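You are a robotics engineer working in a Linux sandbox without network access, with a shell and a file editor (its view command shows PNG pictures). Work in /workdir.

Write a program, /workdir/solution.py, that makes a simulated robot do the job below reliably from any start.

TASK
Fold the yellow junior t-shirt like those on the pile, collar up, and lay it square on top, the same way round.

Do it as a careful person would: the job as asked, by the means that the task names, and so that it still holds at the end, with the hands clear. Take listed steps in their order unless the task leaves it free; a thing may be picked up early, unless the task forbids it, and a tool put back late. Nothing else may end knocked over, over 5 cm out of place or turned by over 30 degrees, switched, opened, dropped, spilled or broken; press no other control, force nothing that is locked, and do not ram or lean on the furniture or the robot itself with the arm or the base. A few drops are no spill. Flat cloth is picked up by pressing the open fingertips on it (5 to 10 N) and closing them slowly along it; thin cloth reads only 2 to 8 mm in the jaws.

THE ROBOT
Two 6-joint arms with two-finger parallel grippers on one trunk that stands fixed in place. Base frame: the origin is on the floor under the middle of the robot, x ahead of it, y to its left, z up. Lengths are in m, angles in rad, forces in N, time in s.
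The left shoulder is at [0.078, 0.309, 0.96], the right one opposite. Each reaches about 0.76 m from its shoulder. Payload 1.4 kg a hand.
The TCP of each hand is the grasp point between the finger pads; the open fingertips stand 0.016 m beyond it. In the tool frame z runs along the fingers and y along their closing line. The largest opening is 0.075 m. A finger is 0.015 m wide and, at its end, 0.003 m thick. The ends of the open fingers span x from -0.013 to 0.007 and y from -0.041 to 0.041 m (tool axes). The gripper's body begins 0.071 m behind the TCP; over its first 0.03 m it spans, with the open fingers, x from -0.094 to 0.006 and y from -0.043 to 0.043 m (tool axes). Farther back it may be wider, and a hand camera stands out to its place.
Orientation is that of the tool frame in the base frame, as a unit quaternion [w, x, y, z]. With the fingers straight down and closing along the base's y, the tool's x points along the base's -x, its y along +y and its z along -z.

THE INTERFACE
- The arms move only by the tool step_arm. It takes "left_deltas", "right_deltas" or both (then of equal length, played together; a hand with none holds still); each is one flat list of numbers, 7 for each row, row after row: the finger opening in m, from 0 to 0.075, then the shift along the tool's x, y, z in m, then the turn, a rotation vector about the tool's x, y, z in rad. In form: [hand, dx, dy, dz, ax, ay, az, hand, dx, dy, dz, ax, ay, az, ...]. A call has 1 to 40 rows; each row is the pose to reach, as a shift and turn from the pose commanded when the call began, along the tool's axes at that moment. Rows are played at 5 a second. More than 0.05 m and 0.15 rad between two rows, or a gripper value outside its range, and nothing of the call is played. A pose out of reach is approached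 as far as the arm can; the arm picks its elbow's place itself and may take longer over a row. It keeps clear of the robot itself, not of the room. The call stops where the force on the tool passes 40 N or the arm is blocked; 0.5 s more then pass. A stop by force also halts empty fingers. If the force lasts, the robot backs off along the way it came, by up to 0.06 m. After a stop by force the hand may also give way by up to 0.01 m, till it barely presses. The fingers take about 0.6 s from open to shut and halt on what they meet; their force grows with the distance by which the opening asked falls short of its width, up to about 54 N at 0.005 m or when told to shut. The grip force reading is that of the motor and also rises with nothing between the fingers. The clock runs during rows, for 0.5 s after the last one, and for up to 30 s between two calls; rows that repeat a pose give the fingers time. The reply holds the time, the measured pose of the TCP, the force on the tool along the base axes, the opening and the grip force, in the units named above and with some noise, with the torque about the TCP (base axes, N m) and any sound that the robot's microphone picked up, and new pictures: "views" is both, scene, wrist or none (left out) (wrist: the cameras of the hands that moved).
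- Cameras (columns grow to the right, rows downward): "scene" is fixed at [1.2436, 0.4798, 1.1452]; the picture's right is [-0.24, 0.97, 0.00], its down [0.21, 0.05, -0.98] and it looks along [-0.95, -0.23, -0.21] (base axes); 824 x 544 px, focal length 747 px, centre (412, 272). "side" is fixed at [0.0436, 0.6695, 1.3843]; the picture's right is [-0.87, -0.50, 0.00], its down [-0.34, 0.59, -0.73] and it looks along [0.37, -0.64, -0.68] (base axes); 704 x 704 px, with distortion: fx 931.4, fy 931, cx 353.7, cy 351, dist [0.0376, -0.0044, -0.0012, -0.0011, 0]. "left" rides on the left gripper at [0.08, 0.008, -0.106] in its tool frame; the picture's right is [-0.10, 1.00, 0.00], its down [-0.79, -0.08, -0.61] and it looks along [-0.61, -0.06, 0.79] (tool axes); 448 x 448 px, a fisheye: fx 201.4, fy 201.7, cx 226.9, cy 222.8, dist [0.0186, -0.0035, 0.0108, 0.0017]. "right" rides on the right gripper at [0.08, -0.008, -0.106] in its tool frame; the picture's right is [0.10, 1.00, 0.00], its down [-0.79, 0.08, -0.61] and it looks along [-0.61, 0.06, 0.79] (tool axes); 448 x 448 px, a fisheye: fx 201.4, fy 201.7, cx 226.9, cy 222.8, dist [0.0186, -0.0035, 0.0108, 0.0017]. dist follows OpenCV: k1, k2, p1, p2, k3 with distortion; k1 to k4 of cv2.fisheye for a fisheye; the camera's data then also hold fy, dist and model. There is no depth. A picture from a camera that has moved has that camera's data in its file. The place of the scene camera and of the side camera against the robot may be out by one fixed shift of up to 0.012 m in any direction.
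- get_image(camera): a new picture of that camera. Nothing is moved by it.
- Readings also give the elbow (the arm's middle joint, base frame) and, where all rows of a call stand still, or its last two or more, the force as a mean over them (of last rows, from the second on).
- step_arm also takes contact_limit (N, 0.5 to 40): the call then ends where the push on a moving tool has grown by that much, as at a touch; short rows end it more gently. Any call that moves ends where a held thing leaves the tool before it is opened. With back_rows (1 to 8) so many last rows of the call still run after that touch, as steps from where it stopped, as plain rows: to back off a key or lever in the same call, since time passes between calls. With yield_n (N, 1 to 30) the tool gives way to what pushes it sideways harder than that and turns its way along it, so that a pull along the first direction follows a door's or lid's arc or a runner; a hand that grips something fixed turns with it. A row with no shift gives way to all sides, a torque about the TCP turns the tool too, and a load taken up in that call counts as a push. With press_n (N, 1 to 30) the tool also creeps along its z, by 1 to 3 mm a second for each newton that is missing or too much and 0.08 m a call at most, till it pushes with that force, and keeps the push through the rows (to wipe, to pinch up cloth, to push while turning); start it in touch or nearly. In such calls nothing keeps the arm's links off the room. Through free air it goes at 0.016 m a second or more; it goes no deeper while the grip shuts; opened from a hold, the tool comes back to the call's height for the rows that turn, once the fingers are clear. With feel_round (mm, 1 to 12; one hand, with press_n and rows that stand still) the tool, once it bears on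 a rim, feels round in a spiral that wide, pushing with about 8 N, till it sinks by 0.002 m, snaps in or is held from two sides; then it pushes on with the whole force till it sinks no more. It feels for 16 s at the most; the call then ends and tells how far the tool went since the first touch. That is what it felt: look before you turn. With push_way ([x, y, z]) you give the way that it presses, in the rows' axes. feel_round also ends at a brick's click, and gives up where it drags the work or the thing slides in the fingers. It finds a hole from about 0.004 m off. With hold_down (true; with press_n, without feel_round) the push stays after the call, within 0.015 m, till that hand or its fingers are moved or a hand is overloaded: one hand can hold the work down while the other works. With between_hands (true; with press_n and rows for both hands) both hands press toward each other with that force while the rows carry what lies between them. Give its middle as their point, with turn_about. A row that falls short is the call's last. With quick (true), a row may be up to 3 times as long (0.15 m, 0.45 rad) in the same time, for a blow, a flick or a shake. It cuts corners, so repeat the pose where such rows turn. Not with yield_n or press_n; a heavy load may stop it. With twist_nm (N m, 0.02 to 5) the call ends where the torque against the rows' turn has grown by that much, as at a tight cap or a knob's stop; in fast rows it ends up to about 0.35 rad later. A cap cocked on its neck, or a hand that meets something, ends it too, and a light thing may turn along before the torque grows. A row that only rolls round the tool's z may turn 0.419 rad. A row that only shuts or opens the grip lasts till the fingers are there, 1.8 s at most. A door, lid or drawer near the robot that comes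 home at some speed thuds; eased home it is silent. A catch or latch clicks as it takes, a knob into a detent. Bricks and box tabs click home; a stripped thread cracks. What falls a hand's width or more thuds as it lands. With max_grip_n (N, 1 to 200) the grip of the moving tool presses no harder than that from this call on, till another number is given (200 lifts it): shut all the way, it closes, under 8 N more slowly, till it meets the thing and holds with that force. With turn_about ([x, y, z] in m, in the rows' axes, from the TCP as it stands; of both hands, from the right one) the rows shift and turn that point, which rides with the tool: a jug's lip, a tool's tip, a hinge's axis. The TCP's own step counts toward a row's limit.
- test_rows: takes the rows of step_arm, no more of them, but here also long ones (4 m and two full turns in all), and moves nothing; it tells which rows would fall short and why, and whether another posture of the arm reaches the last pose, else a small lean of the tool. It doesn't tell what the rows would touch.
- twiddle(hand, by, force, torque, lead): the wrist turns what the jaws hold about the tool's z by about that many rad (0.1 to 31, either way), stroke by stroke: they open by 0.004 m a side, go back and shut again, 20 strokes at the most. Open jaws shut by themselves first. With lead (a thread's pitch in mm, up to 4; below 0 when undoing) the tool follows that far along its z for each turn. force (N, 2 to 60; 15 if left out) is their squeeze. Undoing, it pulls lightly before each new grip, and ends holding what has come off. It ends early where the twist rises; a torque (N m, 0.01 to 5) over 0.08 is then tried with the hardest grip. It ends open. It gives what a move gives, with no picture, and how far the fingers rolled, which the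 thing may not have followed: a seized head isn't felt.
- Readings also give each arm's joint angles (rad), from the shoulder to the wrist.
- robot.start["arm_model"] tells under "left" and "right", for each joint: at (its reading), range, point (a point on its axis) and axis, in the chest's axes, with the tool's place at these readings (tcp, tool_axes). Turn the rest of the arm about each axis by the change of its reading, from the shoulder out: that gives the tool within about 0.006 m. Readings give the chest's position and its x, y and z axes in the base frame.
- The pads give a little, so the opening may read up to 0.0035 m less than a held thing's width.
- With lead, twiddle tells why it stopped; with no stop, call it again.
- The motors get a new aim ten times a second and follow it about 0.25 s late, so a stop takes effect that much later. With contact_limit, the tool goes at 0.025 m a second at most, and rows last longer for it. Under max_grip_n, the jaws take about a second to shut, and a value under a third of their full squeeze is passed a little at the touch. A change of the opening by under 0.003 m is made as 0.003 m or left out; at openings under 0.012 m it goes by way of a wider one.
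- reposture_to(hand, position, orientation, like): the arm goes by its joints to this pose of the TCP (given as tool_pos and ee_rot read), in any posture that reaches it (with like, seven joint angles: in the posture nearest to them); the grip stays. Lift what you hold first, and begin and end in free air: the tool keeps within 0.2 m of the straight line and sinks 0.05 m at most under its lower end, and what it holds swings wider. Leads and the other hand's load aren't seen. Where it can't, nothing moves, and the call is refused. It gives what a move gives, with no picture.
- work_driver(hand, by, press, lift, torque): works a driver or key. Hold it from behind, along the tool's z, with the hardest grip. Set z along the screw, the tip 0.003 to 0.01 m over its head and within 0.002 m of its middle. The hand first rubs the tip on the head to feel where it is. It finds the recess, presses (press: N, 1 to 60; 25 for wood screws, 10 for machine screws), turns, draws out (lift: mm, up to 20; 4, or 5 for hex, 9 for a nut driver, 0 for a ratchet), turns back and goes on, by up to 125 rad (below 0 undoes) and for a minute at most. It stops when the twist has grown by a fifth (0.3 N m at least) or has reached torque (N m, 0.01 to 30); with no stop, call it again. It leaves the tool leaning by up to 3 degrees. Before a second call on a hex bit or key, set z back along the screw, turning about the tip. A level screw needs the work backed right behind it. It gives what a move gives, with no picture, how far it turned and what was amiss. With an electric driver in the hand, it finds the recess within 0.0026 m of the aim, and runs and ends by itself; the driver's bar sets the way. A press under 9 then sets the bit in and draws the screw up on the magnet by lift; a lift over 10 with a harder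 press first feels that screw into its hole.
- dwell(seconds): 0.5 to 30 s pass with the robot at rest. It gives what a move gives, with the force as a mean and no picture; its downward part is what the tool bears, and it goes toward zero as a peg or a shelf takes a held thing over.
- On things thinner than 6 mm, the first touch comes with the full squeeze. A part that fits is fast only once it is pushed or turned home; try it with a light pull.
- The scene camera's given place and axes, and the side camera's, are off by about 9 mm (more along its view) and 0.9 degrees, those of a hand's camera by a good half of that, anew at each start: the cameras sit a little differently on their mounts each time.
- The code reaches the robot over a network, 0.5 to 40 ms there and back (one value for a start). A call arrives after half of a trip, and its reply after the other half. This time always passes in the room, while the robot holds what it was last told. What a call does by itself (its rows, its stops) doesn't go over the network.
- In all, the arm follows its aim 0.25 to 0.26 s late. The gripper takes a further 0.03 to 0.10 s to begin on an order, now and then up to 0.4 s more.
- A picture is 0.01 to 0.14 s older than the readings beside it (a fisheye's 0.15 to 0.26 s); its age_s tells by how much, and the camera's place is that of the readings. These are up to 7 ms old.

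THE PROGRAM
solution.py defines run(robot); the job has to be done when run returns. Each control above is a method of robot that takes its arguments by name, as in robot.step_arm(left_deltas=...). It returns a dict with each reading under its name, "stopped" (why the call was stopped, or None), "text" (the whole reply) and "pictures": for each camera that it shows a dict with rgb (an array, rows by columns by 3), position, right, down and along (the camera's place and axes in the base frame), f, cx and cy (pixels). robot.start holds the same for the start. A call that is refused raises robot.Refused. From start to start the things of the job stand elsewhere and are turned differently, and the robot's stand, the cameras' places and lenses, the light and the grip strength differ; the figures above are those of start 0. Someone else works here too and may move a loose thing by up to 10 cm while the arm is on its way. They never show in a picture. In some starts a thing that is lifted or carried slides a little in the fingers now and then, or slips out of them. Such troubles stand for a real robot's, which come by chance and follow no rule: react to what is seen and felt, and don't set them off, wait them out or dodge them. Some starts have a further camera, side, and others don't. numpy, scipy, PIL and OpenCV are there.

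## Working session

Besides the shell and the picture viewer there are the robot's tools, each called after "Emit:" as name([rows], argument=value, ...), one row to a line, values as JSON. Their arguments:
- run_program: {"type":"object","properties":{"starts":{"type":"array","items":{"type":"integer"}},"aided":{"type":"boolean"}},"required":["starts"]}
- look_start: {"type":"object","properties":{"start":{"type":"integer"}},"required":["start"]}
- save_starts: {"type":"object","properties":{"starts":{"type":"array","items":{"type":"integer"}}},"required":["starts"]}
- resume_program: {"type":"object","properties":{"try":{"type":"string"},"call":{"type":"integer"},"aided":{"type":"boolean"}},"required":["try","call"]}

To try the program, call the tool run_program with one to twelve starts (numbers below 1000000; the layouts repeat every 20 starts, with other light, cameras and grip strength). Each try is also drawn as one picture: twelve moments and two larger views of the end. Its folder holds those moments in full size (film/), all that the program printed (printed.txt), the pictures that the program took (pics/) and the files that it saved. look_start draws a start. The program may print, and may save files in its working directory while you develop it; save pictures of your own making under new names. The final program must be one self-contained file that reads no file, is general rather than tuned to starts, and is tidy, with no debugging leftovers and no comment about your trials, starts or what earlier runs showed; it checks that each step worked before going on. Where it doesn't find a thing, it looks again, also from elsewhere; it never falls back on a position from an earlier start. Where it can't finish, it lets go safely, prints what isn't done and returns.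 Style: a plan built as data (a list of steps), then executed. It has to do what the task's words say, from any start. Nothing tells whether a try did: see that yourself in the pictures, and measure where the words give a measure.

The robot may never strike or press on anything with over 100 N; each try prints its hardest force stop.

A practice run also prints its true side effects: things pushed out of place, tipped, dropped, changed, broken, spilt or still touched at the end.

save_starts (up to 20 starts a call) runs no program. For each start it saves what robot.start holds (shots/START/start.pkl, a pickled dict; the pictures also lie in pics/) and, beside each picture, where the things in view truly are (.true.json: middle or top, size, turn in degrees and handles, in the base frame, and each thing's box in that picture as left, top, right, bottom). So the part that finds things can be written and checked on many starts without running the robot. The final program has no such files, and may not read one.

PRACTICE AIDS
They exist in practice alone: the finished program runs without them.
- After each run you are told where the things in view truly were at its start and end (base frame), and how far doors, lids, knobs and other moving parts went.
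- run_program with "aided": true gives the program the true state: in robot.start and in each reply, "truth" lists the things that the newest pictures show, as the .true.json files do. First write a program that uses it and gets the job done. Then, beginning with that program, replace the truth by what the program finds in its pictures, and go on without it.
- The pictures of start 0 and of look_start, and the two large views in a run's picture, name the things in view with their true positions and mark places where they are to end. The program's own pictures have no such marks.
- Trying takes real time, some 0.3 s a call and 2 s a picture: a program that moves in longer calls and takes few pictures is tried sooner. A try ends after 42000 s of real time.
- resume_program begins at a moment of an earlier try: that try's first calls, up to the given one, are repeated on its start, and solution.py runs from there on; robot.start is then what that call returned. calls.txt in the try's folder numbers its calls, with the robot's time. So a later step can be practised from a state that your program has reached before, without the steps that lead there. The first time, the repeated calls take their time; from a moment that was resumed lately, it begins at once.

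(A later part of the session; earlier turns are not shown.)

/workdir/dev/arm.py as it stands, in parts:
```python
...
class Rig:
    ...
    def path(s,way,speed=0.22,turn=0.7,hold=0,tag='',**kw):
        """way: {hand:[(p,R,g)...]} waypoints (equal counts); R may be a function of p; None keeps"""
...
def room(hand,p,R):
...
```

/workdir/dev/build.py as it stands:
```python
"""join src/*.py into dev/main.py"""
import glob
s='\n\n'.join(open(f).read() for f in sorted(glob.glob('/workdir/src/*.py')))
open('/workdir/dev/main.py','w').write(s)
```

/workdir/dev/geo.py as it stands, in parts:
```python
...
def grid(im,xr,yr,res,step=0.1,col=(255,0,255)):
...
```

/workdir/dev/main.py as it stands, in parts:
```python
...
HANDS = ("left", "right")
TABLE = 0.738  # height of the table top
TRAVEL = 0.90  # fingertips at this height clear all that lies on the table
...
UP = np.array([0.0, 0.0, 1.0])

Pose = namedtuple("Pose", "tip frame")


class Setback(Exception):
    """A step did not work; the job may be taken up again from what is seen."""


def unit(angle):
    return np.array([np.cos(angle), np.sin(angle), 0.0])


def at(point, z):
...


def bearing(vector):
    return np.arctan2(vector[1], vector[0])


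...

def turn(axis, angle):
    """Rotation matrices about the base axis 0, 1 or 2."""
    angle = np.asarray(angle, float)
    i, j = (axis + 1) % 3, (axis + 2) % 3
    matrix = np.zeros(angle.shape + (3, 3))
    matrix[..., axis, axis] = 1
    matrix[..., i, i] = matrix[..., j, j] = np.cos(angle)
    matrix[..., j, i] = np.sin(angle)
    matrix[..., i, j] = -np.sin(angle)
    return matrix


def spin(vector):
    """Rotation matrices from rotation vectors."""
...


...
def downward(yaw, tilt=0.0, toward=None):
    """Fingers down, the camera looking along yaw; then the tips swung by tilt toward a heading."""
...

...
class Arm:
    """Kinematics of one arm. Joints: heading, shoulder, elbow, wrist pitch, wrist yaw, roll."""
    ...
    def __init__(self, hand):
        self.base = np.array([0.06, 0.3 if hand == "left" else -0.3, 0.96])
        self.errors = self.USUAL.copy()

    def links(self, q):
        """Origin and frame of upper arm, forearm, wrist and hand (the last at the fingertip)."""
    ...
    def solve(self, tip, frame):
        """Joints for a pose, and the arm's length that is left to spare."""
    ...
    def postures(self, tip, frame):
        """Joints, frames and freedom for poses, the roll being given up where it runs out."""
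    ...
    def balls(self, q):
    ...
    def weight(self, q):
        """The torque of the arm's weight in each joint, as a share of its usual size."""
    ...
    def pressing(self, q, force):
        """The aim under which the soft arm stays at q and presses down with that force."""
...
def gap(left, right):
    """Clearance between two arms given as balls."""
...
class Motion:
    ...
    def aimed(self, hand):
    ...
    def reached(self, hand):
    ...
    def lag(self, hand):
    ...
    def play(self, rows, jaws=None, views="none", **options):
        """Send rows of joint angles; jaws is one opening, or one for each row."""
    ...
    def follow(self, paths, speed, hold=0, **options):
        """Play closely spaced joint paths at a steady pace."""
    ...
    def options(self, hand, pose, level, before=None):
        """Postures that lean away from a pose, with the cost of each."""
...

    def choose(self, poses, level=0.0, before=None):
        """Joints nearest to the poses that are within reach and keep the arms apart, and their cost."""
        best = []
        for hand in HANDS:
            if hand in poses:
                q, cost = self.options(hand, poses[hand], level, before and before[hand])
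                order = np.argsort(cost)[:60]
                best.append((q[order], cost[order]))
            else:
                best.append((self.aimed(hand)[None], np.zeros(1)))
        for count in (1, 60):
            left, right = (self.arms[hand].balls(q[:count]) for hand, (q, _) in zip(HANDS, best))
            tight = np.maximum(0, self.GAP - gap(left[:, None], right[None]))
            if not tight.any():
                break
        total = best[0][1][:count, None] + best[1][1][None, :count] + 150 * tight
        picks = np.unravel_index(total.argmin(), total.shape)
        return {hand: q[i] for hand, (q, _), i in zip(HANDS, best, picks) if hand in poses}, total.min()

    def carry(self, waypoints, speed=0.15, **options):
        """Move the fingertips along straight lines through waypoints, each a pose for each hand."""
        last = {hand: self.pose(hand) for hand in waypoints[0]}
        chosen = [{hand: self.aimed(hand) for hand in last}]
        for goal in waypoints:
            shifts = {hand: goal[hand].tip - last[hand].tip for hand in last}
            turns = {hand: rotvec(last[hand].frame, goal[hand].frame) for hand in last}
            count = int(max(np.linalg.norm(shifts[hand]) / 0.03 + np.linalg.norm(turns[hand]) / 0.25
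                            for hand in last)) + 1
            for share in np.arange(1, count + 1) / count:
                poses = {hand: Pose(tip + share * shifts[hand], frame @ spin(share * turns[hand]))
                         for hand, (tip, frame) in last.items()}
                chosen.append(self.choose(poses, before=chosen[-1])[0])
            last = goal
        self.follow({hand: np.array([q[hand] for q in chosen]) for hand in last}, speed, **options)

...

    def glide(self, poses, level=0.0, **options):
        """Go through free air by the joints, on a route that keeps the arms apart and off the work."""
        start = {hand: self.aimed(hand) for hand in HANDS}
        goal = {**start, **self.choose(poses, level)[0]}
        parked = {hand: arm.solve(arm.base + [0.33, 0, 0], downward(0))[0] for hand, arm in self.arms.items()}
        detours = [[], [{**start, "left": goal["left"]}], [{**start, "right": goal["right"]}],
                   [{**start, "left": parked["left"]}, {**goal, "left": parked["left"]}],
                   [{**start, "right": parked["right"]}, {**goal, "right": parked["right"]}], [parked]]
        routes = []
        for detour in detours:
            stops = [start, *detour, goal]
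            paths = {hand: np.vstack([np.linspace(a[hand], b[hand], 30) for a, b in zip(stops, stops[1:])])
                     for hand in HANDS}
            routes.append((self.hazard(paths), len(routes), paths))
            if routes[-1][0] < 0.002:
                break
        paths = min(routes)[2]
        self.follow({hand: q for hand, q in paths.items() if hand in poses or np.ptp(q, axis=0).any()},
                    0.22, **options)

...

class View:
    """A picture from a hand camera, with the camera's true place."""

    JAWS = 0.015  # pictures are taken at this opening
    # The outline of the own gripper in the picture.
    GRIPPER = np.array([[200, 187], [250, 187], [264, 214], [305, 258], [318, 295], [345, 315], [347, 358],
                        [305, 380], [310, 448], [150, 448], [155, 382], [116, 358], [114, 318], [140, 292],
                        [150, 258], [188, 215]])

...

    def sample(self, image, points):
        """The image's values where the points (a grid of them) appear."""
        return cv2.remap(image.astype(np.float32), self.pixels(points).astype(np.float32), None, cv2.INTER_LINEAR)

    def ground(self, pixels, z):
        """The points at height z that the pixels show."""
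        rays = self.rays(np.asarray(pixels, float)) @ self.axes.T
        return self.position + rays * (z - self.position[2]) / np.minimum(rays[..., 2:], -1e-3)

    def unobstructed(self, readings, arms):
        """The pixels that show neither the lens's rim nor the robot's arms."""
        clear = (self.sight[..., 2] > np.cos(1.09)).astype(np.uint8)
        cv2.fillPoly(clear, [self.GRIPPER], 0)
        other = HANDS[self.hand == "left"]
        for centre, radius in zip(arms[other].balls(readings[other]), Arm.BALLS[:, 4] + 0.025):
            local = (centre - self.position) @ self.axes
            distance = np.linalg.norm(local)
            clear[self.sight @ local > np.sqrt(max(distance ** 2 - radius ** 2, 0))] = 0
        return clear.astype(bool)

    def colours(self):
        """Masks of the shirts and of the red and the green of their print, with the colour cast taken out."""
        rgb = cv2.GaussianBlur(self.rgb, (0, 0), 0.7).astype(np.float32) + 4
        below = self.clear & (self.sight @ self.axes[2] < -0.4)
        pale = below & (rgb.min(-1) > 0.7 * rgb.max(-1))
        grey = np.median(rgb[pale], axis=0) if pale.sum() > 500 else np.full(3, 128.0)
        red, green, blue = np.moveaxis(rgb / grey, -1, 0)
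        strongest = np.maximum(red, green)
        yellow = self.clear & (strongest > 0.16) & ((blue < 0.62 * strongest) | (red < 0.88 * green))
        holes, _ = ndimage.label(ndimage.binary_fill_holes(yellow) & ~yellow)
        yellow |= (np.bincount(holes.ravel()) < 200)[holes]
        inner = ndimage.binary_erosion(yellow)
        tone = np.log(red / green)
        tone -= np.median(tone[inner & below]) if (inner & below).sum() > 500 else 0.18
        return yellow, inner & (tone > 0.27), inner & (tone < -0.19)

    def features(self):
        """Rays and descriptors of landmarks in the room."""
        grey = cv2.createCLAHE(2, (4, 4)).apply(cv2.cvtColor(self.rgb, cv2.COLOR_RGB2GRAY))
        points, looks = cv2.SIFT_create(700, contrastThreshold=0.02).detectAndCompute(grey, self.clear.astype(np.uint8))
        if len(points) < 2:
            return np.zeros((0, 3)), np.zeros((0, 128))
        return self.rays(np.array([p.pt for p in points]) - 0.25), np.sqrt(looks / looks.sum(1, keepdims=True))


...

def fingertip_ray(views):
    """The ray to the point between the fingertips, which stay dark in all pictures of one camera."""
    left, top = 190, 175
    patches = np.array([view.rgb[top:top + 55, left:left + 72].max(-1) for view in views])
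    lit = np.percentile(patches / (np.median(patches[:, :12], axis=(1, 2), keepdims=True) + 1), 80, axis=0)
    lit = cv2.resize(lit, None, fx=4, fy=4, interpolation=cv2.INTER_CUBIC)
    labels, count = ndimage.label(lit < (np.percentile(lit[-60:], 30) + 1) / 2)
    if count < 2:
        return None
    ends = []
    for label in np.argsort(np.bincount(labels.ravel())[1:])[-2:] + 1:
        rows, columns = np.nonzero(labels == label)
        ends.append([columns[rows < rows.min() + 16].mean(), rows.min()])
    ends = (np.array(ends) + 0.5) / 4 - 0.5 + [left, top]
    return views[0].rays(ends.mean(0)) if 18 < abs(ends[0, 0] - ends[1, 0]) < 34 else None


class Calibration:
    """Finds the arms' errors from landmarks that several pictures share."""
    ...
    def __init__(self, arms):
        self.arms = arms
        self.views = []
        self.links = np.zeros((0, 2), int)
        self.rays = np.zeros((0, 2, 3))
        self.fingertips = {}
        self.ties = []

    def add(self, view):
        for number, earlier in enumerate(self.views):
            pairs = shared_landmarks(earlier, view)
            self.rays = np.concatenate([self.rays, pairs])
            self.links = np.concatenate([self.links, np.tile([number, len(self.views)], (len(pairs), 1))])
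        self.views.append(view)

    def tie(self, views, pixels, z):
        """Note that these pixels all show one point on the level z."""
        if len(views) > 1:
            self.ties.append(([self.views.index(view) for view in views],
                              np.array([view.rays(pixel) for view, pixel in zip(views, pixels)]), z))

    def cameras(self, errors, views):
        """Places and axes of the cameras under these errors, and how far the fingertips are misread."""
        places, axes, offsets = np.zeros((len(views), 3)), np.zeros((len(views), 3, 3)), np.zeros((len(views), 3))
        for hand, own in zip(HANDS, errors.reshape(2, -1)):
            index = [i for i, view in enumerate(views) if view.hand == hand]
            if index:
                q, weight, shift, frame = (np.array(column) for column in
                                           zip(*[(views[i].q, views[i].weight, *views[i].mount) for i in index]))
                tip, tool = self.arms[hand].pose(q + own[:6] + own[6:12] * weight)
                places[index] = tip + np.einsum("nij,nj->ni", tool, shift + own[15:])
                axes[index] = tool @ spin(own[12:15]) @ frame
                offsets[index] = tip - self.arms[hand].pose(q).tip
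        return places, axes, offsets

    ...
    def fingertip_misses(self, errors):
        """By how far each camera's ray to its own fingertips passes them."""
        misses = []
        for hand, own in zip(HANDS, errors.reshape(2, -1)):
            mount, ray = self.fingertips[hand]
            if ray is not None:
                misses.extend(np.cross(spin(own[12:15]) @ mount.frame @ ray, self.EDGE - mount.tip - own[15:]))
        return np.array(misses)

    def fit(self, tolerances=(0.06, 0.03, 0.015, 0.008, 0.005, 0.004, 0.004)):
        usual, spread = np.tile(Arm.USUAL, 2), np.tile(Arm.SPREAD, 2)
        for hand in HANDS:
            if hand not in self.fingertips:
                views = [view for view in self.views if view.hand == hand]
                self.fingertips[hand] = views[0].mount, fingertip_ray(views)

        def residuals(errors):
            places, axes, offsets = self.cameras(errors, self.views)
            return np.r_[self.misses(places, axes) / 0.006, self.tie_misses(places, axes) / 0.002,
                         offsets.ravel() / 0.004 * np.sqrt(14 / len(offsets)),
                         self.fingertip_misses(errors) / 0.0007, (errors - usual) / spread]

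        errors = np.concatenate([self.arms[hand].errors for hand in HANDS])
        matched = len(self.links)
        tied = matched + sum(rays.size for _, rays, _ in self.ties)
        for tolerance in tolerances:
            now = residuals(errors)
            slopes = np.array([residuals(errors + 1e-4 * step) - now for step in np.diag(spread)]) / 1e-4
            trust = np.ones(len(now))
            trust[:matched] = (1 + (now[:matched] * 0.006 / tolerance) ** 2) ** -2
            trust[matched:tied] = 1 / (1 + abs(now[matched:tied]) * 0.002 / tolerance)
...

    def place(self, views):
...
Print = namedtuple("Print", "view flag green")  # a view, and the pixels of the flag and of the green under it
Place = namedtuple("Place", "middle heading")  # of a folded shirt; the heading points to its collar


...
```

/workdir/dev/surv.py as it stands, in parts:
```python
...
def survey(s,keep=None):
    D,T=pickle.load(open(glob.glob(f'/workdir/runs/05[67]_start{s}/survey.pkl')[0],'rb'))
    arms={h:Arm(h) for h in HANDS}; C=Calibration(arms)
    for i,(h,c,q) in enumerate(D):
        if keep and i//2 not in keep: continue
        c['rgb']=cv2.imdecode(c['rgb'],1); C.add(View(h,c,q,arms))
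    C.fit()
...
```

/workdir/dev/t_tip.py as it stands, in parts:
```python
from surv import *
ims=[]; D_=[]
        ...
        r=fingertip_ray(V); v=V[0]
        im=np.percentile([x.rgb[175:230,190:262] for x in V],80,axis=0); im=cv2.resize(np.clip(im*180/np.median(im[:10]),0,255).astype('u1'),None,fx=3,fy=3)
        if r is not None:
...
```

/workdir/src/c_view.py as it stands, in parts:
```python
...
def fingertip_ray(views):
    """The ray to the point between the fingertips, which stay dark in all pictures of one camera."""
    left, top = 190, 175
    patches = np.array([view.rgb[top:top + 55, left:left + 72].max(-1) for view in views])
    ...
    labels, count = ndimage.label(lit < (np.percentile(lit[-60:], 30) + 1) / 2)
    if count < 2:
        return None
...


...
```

View /workdir/v/s.png

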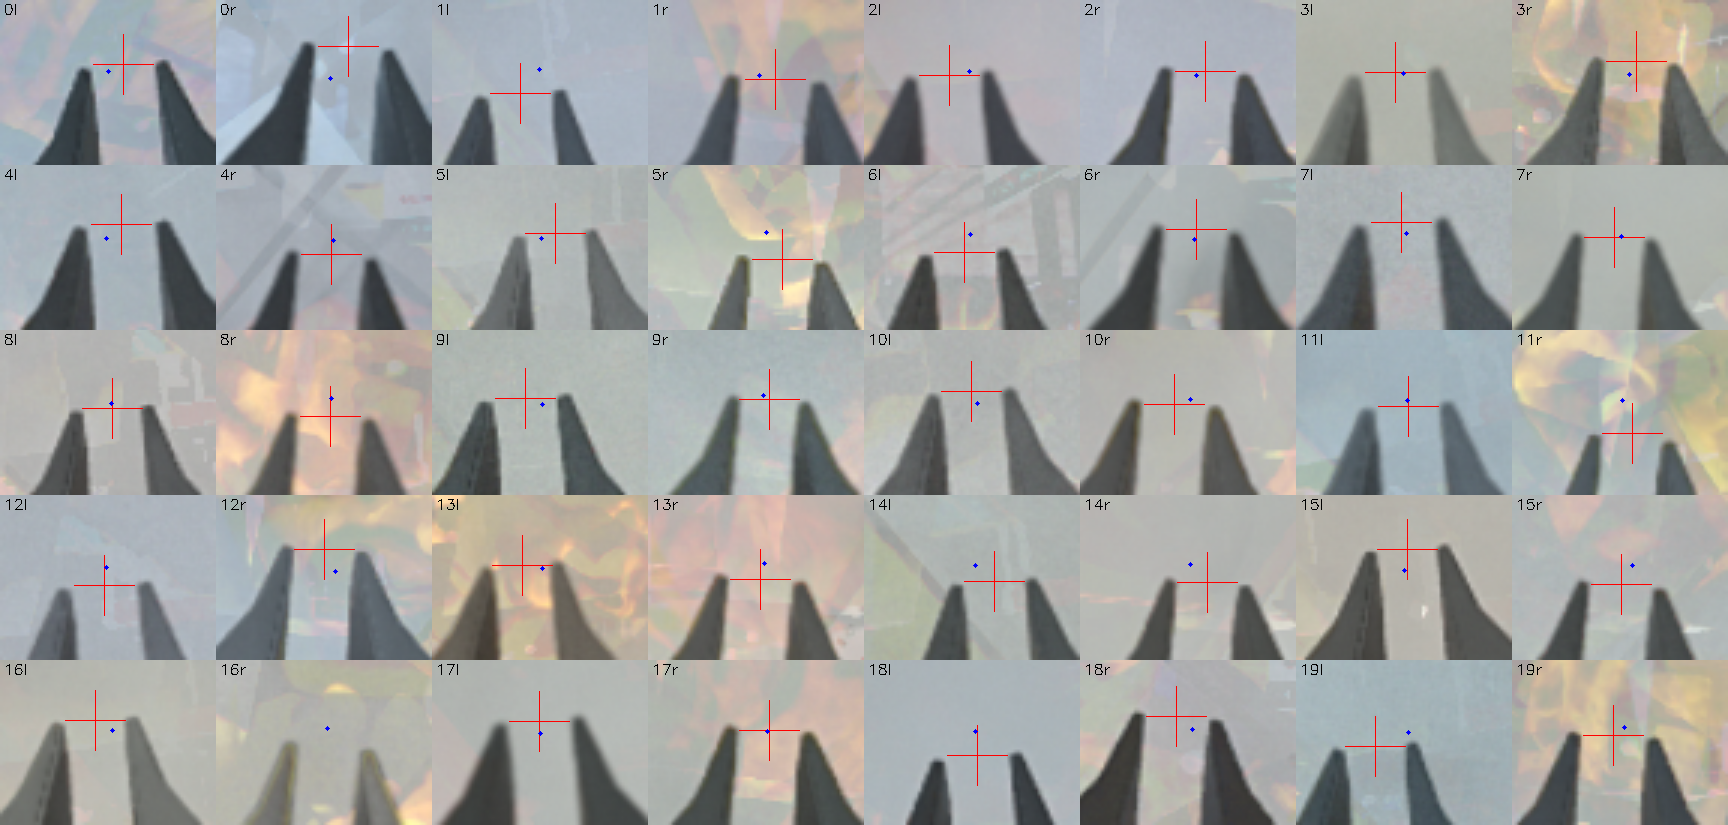

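```bash
cd /workdir/dev; rm -f ../v/s.png; python3 - <<'E'
p='/workdir/src/c_view.py'; s=open(p).read()
a=s.index("    left, top = 190, 175"); b=s.index("    if count < 2:")
s=s[:a]+'''    left, top = 186, 170
    lit = np.percentile([view.rgb[top:top + 62, left:left + 80].max(-1) for view in views], 80, axis=0)
    lit = cv2.resize(lit, None, fx=4, fy=4, interpolation=cv2.INTER_CUBIC)
    labels, count = ndimage.label(lit < (np.percentile(lit[-50:], 20) + np.percentile(lit[:100], 25)) / 2)
'''+s[b:]
open(p,'w').write(s)
E
python3 build.py; sed -i "s/        im=np.percentile/        print(s,hand[0],None if r is None else r[:2].round(3),end='; ')\n        im=np.percentile/; s/^from surv import \*/from surv import *\nnp.set_printoptions(precision=3)/" t_tip.py; python3 t_tip.py; echo; python3 t_tie.py | tail -11
```

```text
0 l [ 0.019 -0.132]; 0 r [ 0.033 -0.161]; 1 l [-0.039 -0.084]; 1 r [ 0.026 -0.108]; 2 l [-0.044 -0.115]; 2 r [ 0.021 -0.121]; 3 l [-0.022 -0.119]; 3 r [ 0.019 -0.137]; 4 l [ 0.016 -0.14 ]; 4 r [ 0.006 -0.09 ]; 5 l [ 0.019 -0.126]; 5 r [ 0.037 -0.083]; 6 l [-0.019 -0.094]; 6 r [ 0.006 -0.131]; 7 l [-0.011 -0.144]; 7 r [-0.017 -0.12 ]; 8 l [ 0.   -0.11]; 8 r [ 0.003 -0.094]; 9 l [-0.031 -0.126]; 9 r [ 0.015 -0.124]; 10 l [-0.008 -0.137]; 10 r [-0.029 -0.118]; 11 l [-0.001 -0.113]; 11 r [ 0.012 -0.06 ]; 12 l [-0.013 -0.089]; 12 r [-0.006 -0.149]; 13 l [-0.036 -0.123]; 13 r [ 0.001 -0.099]; 14 l [ 0.03  -0.096]; 14 r [ 0.025 -0.094]; 15 l [-0.001 -0.15 ]; 15 r [-0.005 -0.09 ]; 16 l [-0.028 -0.139]; 16 r [ 0.001 -0.098]; 17 l [-0.007 -0.137]; 17 r [ 0.015 -0.123]; 18 l [ 0.002 -0.079]; 18 r [-0.025 -0.145]; 19 l [-0.054 -0.097]; 19 r [-0.018 -0.115]; 
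10 5 0 [ 5.   2.8 -0.7] [0.4 0.4] -> [ 5.9  2.8 -0.7] [0.2 0.3]
11 3 0 [-1.  -2.9  0.9] [2.5 2.6] -> [-3.3 -3.8  1.4] [0.8 1.1]
12 3 0 [-1.9 -0.9  0.5] [0.4 1.2] -> [-2.1  0.1  0.4] [0.1 0.8]
13 1 1 [-2.   6.   0.7] [0. 0.] -> [-2.1  5.9  0.7] [0. 0.]
14 2 0 [-1.2  3.   0.2] [0.4 0.9] -> [-1.   3.2  0.3] [0.2 0.3]
15 3 0 [3.9 0.2 0.2] [0.4 1.1] -> [3.6 0.1 0.2] [0.1 0.6]
16 7 1 [-0.4  0.9  0.2] [1.7 0.8] -> [-3.   0.8  0. ] [0.7 0.5]
17 6 1 [ 0.9 -0.6 -0.4] [0.4 1.4] -> [ 1.4 -1.1 -0.5] [0.4 0.4]
18 7 2 [-1.5  4.2 -0.1] [1.8 4.2] -> [-0.8  0.4 -0.5] [1. 1.]
19 2 0 [-2.2 -0.2 -0.2] [0.5 1.7] -> [-2.2 -0.9 -0.3] [0.4 0.7]
[ 0.13  0.37  0.08 -0.34  0.02  0.04] [2.37 2.64 0.57 3.   2.73 0.64]
```

```bash
cd /workdir; df -h /workdir | tail -1; python3 - <<'E'
import re
p='/workdir/src/a_head.py'; s=open(p).read()
s=s.replace("    return np.array([np.cos(angle), np.sin(angle), 0.0])","    return np.stack([np.cos(angle), np.sin(angle), np.zeros_like(angle, float)], -1)")
s=s.replace("    return np.arctan2(vector[1], vector[0])","    return np.arctan2(vector[..., 1], vector[..., 0])")
s=s.replace('''def turn(axis''','''def length(vector):
    return np.linalg.norm(vector, axis=-1)


def combinations(*values):
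    """Every combination of the values, as one flat array for each."""
    return [grid.ravel() for grid in np.meshgrid(*values, indexing="ij")]


def turn(axis''')
s=s.replace('''

class Setback''','''Place = namedtuple("Place", "middle heading")  # on the table; a shirt's heading points to its collar


class Setback''').replace('"tip frame")\n\nPlace','"tip frame")\nPlace')
open(p,'w').write(s)

p='/workdir/src/d_find.py'; s=open(p).read()
s=s.replace('''Place = namedtuple("Place", "middle heading")  # of a folded shirt; the heading points to its collar\n''','')
open(p,'w').write(s)

p='/workdir/src/b_arm.py'; s=open(p).read()
a=s.index('    def choose(self'); b=s.index('    def carry(self')
s=s[:a]+'''    def pick(self, options):
        """The cheapest of the hands' postures that keep the arms apart, and their cost."""
        best = []
        for hand in HANDS:
            q, cost = options.get(hand, (self.aimed(hand)[None], np.zeros(1)))
            order = np.argsort(cost)[:60]
            best.append((q[order], cost[order]))
        for count in (1, 12, 60):
            left, right = (self.arms[hand].balls(q[:count]) for hand, (q, _) in zip(HANDS, best))
            tight = np.maximum(0, self.GAP - gap(left[:, None], right[None]))
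            if not tight.all():
                break
        total = best[0][1][:count, None] + best[1][1][None, :count] + 150 * tight
        picks = np.unravel_index(total.argmin(), total.shape)
        return {hand: q[i] for hand, (q, _), i in zip(HANDS, best, picks) if hand in options}, total.min()

    def choose(self, poses, level=0.0, before=None):
        """Joints as near to the poses as reach and room allow, and their cost."""
        return self.pick({hand: self.options(hand, pose, level, before and before[hand])
                          for hand, pose in poses.items()})

'''+s[b:]
s=s.replace('''    def glide(self, poses, level=0.0, **options):''','''    def glide(self, joints, **options):''')
s=s.replace('''        goal = {**start, **self.choose(poses, level)[0]}
        parked = {hand: arm.solve(arm.base + [0.33, 0, 0], downward(0))[0] for hand, arm in self.arms.items()}
''','''        goal = {**start, **joints}
        parked = {hand: arm.parked for hand, arm in self.arms.items()}
''').replace("if hand in poses or np.ptp","if hand in joints or np.ptp")
s=s.replace('''        self.errors = self.USUAL.copy()
''','''        self.errors = self.USUAL.copy()
        self.parked = self.solve(self.base * [1, 1.4, 1] + [0.3, 0, 0], downward(0))[0]
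''')
s+='''
    def pinch(self, spots, jaws, force=8.0):
        """From above, press the open fingertips on the cloth at these poses and close them along it."""
        frames = {hand: self.arms[hand].pose(q).frame for hand, q in self.choose(spots, level=8)[0].items()}
        self.jaws.update(dict.fromkeys(spots, jaws))
        self.carry([{hand: Pose(spots[hand].tip + 0.035 * UP, frames[hand]) for hand in spots}], hold=1)
        lags = {hand: self.lag(hand) for hand in spots}

        def joints(hand, tip):
            return self.arms[hand].solve(tip, frames[hand])[0]

        free = list(spots)
        for height in np.arange(0.006, -0.03, -0.008):
            if free:
                self.follow({hand: np.array([self.aimed(hand), joints(hand, spots[hand].tip - lags[hand] + height * UP)])
                             for hand in free}, 0.06)
                free = [hand for hand in free if (self.lag(hand) - lags[hand])[2] < 0.003]
        if free:
            raise Setback("the fingertips met nothing")
        rows = {}
        for hand, spot in spots.items():
            arm = self.arms[hand]
            touch = at(spot.tip, arm.pose(self.reached(hand)).tip[2])
            aim = arm.pressing(joints(hand, touch - lags[hand] * [1, 1, 0.5]), force)
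            rows[hand] = [(self.aimed(hand) + aim) / 2] + [aim - [0, 0.0005 * row, 0, 0, 0, 0] for row in range(7)]
        self.play(rows, [jaws] * 2 + [0] * 6, max_grip_n=40)

    def let_go(self, hands, jaws=0.03):
        """Open the fingers, draw them back out of the cloth and rise."""
        self.play({hand: [self.aimed(hand)] * 3 for hand in hands}, jaws)
        poses = {hand: self.pose(hand) for hand in hands}
        out = {hand: Pose(tip - 0.05 * frame[:, 2], frame) for hand, (tip, frame) in poses.items()}
        self.carry([out, {hand: Pose(at(tip, max(TRAVEL, tip[2] + 0.02)), frame)
                          for hand, (tip, frame) in out.items()}], 0.12)
'''
open(p,'w').write(s)

p='/workdir/src/c_view.py'; s=open(p).read()
a=s.index('class View:'); b=s.index('    def sample(self')
s=s[:a]+'''class Lens:
    """A hand camera: its fisheye and where it rides on the hand."""

    JAWS = 0.015  # pictures are taken at this opening
    # The outline of the own gripper in the picture.
    GRIPPER = np.array([[200, 187], [250, 187], [264, 214], [305, 258], [318, 295], [345, 315], [347, 358],
                        [305, 380], [310, 448], [150, 448], [155, 382], [116, 358], [114, 318], [140, 292],
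                        [150, 258], [188, 215]])

    def __init__(self, picture, hand):
        self.centre, self.focal = np.array([picture["cx"], picture["cy"]]), np.array([picture["f"], picture["fy"]])
        self.distortion = [*picture["dist"][::-1], 1]
        axes = Rotation.from_matrix(np.column_stack([picture[k] for k in ("right", "down", "along")])).as_matrix()
        self.mount = Pose((picture["position"] - hand.tip) @ hand.frame, hand.frame.T @ axes)
        self.sight = self.rays(np.indices(picture["rgb"].shape[:2])[::-1].transpose(1, 2, 0))
        self.clear = cv2.fillPoly((self.sight[..., 2] > np.cos(1.09)).astype(np.uint8), [self.GRIPPER], 0)

    def bend(self, angle):
        return angle * np.polyval(self.distortion, angle ** 2)

    def rays(self, pixels):
        """Unit rays in the camera's axes."""
        flat = (pixels - self.centre) / self.focal
        seen = length(flat)[..., None] + 1e-12
        angles = np.linspace(0, 1.4, 400)
        angle = np.interp(seen, self.bend(angles), angles)
        return np.concatenate([np.sin(angle) * flat / seen, np.cos(angle)], -1)

    def pixels(self, rays):
        radius = length(rays[..., :2])[..., None] + 1e-12
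        angle = np.minimum(np.arctan2(radius, rays[..., 2:]), 1.6)
        return self.bend(angle) * rays[..., :2] / radius * self.focal + self.centre

    def vantages(self, arm, points, over):
        """Postures for a look at the points from above a spot, with the cost of each."""
        shifts = np.arange(-0.15, 0.16, 0.05)
        yaw, tilt, x, y, z = combinations(rad(np.arange(-90, 91, 30)), rad(np.arange(-15, 61, 15)),
                                          shifts, shifts, [1.04, 1.09, 1.14])
        heading = bearing(over - arm.base)
        places = at(over, 0) + np.column_stack([x, y, z])
        frames = downward(heading + yaw, tilt, heading)
        tips = places - frames @ self.mount.tip
        q, _, freedom = arm.postures(tips, frames)
        pixels = self.pixels((points - places[:, None]) @ frames @ self.mount.frame)
        depth = cv2.distanceTransform(np.pad(self.clear, 1), cv2.DIST_L2, 3)[1:-1, 1:-1]
        shown = np.minimum(1, cv2.remap(depth, pixels.astype(np.float32), None, cv2.INTER_LINEAR) / 20).mean(1)
        fault = 40 * np.maximum(0, 0.15 - freedom) + 100 * np.maximum(0, TRAVEL - tips[:, 2])
        return q, 3 * (1 - shown) + 12 * (x ** 2 + y ** 2) + z - 1 + 0.02 * yaw ** 2 + fault


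class View:
    """A picture from a hand camera, with the camera's true place."""

    def __init__(self, hand, lens, rgb, readings, arms):
        self.hand, self.lens, self.rgb, self.q = hand, lens, rgb, readings[hand]
        self.weight = arms[hand].weight(self.q)
        tip, frame = arms[hand].pose(self.q)
        self.position, self.axes = tip + frame @ lens.mount.tip, frame @ lens.mount.frame
        self.clear = self.unobstructed(readings, arms)
        self.yellow, self.red, self.green = self.colours()

    def pixels(self, points):
        return self.lens.pixels((points - self.position) @ self.axes)

'''+s[b:]
s=s.replace("rays = self.rays(np.asarray","rays = self.lens.rays(np.asarray")
s=s.replace('''        clear = (self.sight[..., 2] > np.cos(1.09)).astype(np.uint8)
        cv2.fillPoly(clear, [self.GRIPPER], 0)
''','''        clear = self.lens.clear > 0
''').replace("            clear[self.sight @ local > np.sqrt(max(distance ** 2 - radius ** 2, 0))] = 0\n        return clear.astype(bool)","            clear &= self.lens.sight @ local < np.sqrt(max(distance ** 2 - radius ** 2, 0))\n        return clear")
s=s.replace("self.sight @ self.axes[2]","self.lens.sight @ self.axes[2]")
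a=s.index('    def features(self'); b=s.index('def fingertip_ray')
s=s[:a]+'''    def landmarks(self, on_shirts):
        """Rays and descriptors of landmarks in the room."""
        grey = cv2.createCLAHE(2, (4, 4)).apply(cv2.cvtColor(self.rgb, cv2.COLOR_RGB2GRAY))
        where = self.clear & (on_shirts | ~ndimage.binary_dilation(self.yellow, iterations=8))
        points, looks = cv2.SIFT_create(700, contrastThreshold=0.02).detectAndCompute(grey, where.astype(np.uint8))
        if len(points) < 2:
            return np.zeros((0, 3)), np.zeros((0, 128))
        return self.lens.rays(np.array([p.pt for p in points]) - 0.25), np.sqrt(looks / looks.sum(1, keepdims=True))


def shared_landmarks(first, second, landmarks):
    """Pairs of rays under which two views see the same landmarks."""
    (rays, looks), (other_rays, other_looks) = landmarks[first], landmarks[second]
    if not len(rays) or not len(other_rays):
        return np.zeros((0, 2, 3))
    likeness = looks @ other_looks.T
    index, partner = np.arange(len(likeness)), likeness.argmax(1)
    mutual = likeness.argmax(0)[partner] == index
    best = likeness[index, partner]
    likeness[index, partner] = 0
    pairs = np.stack([rays, other_rays[partner]], 1)
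    baseline = second.position - first.position
    miss = (np.cross(baseline, pairs[:, 0] @ first.axes.T) * (pairs[:, 1] @ second.axes.T)).sum(1)
    good = mutual & (1 - best < 0.55 * (1 - likeness.max(1))) & (abs(miss) < 0.16 * length(baseline))
    return pairs[good][:50] if good.sum() >= 6 and length(baseline) > 0.04 else pairs[:0]


'''+s[b:]
s=s.replace("views[0].rays(ends","views[0].lens.rays(ends").replace("np.array([view.rays(pixel)","np.array([view.lens.rays(pixel)")
s=s.replace('''        self.views = []
''','''        self.views = []
        self.landmarks = {}
''').replace('''    def add(self, view):
''','''    def add(self, view, on_shirts=False):
        self.landmarks[view] = view.landmarks(on_shirts)
''').replace("shared_landmarks(earlier, view)","shared_landmarks(earlier, view, self.landmarks)")
s=s.replace('''                q, weight, shift, frame = (np.array(column) for column in
                                           zip(*[(views[i].q, views[i].weight, *views[i].mount) for i in index]))
''','''                q, weight = np.array([views[i].q for i in index]), np.array([views[i].weight for i in index])
                mount = views[index[0]].lens.mount
''').replace('''tip + np.einsum("nij,nj->ni", tool, shift + own[15:])''','tip + tool @ (mount.tip + own[15:])').replace("spin(own[12:15]) @ frame","spin(own[12:15]) @ mount.frame").replace("views[0].mount, finger","views[0].lens.mount, finger")
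open(p,'w').write(s)

p='/workdir/dev/surv.py'; s=open(p).read()
s=s.replace("C=Calibration(arms)","C=Calibration(arms); L={}").replace("C.add(View(h,c,q,arms))","L.setdefault(h,None); L[h]=L[h] or Lens(c,arms[h].pose(q[h])); C.add(View(h,L[h],c['rgb'],q,arms),True)")
open(p,'w').write(s)
E
python3 dev/build.py; cd dev; python3 t_tie.py | tail -3; cat > /tmp/c.py <<'E'
import sys; sys.path.insert(0,'/workdir/dev')
from main import *
arm=Arm('right'); arm.base[0]=1
yaw,tilt,lean=combinations(rad(np.arange(-105,106,30)),rad([15,30,45]),rad([-20,0,20,40,55]))
for top in(.805,.85):
  for g in range(0,181,20):
    a=rad(g); F=spin(-tilt[:,None]*unit(a+np.pi/2))@downward(yaw,lean,0*yaw)
    B=Arm.BALLS[9:-1]; P=B[:,1:4]@F.transpose(0,2,1)
    clear=(np.maximum(.765+P[...,2]-top,.008-P@unit(a))-B[:,4]).min(1)
    low=(.765+P[...,2]-B[:,4]).min(1)>TABLE+.015
    R=[]
    for r in np.arange(.1,.8,.01):
        q,f,fr=arm.postures(at(arm.base+[r,0,0],.765),F); q2,f2,fr2=arm.postures(at(arm.base+[r,0,0],.89),F)
        if ((fr>.1)&(fr2>.05)&(clear>0)&low&(abs(f-F).max((1,2))<.01)).any(): R.append(r)
    print(top,g,round(min(R),2),round(max(R),2))
E
python3 /tmp/c.py | paste - - - - -
```

```text
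/dev/vda        252G  2.6G   79G   4% /
18 7 2 [-1.   3.6 -0.2] [1.7 4.3] -> [-1.  -0.4 -0.6] [1.  1.1]
19 2 0 [-2.8 -1.7 -0.2] [0.4 1.2] -> [-2.8 -2.1 -0.2] [0.3 0.6]
[-0.03  0.23  0.07 -0.42 -0.06  0.04] [2.43 2.67 0.56 2.9  2.76 0.66]
0.805 0 0.12 0.75	0.805 20 0.1 0.75	0.805 40 0.1 0.75	0.805 60 0.1 0.75	0.805 80 0.1 0.72
0.805 100 0.1 0.71	0.805 120 0.1 0.67	0.805 140 0.1 0.56	0.805 160 0.1 0.49	0.805 180 0.1 0.47
0.85 0 0.12 0.75	0.85 20 0.1 0.75	0.85 40 0.1 0.75	0.85 60 0.1 0.75	0.85 80 0.1 0.69
0.85 100 0.1 0.67	0.85 120 0.1 0.67	0.85 140 0.1 0.56	0.85 160 0.1 0.49	0.85 180 0.1 0.47
```

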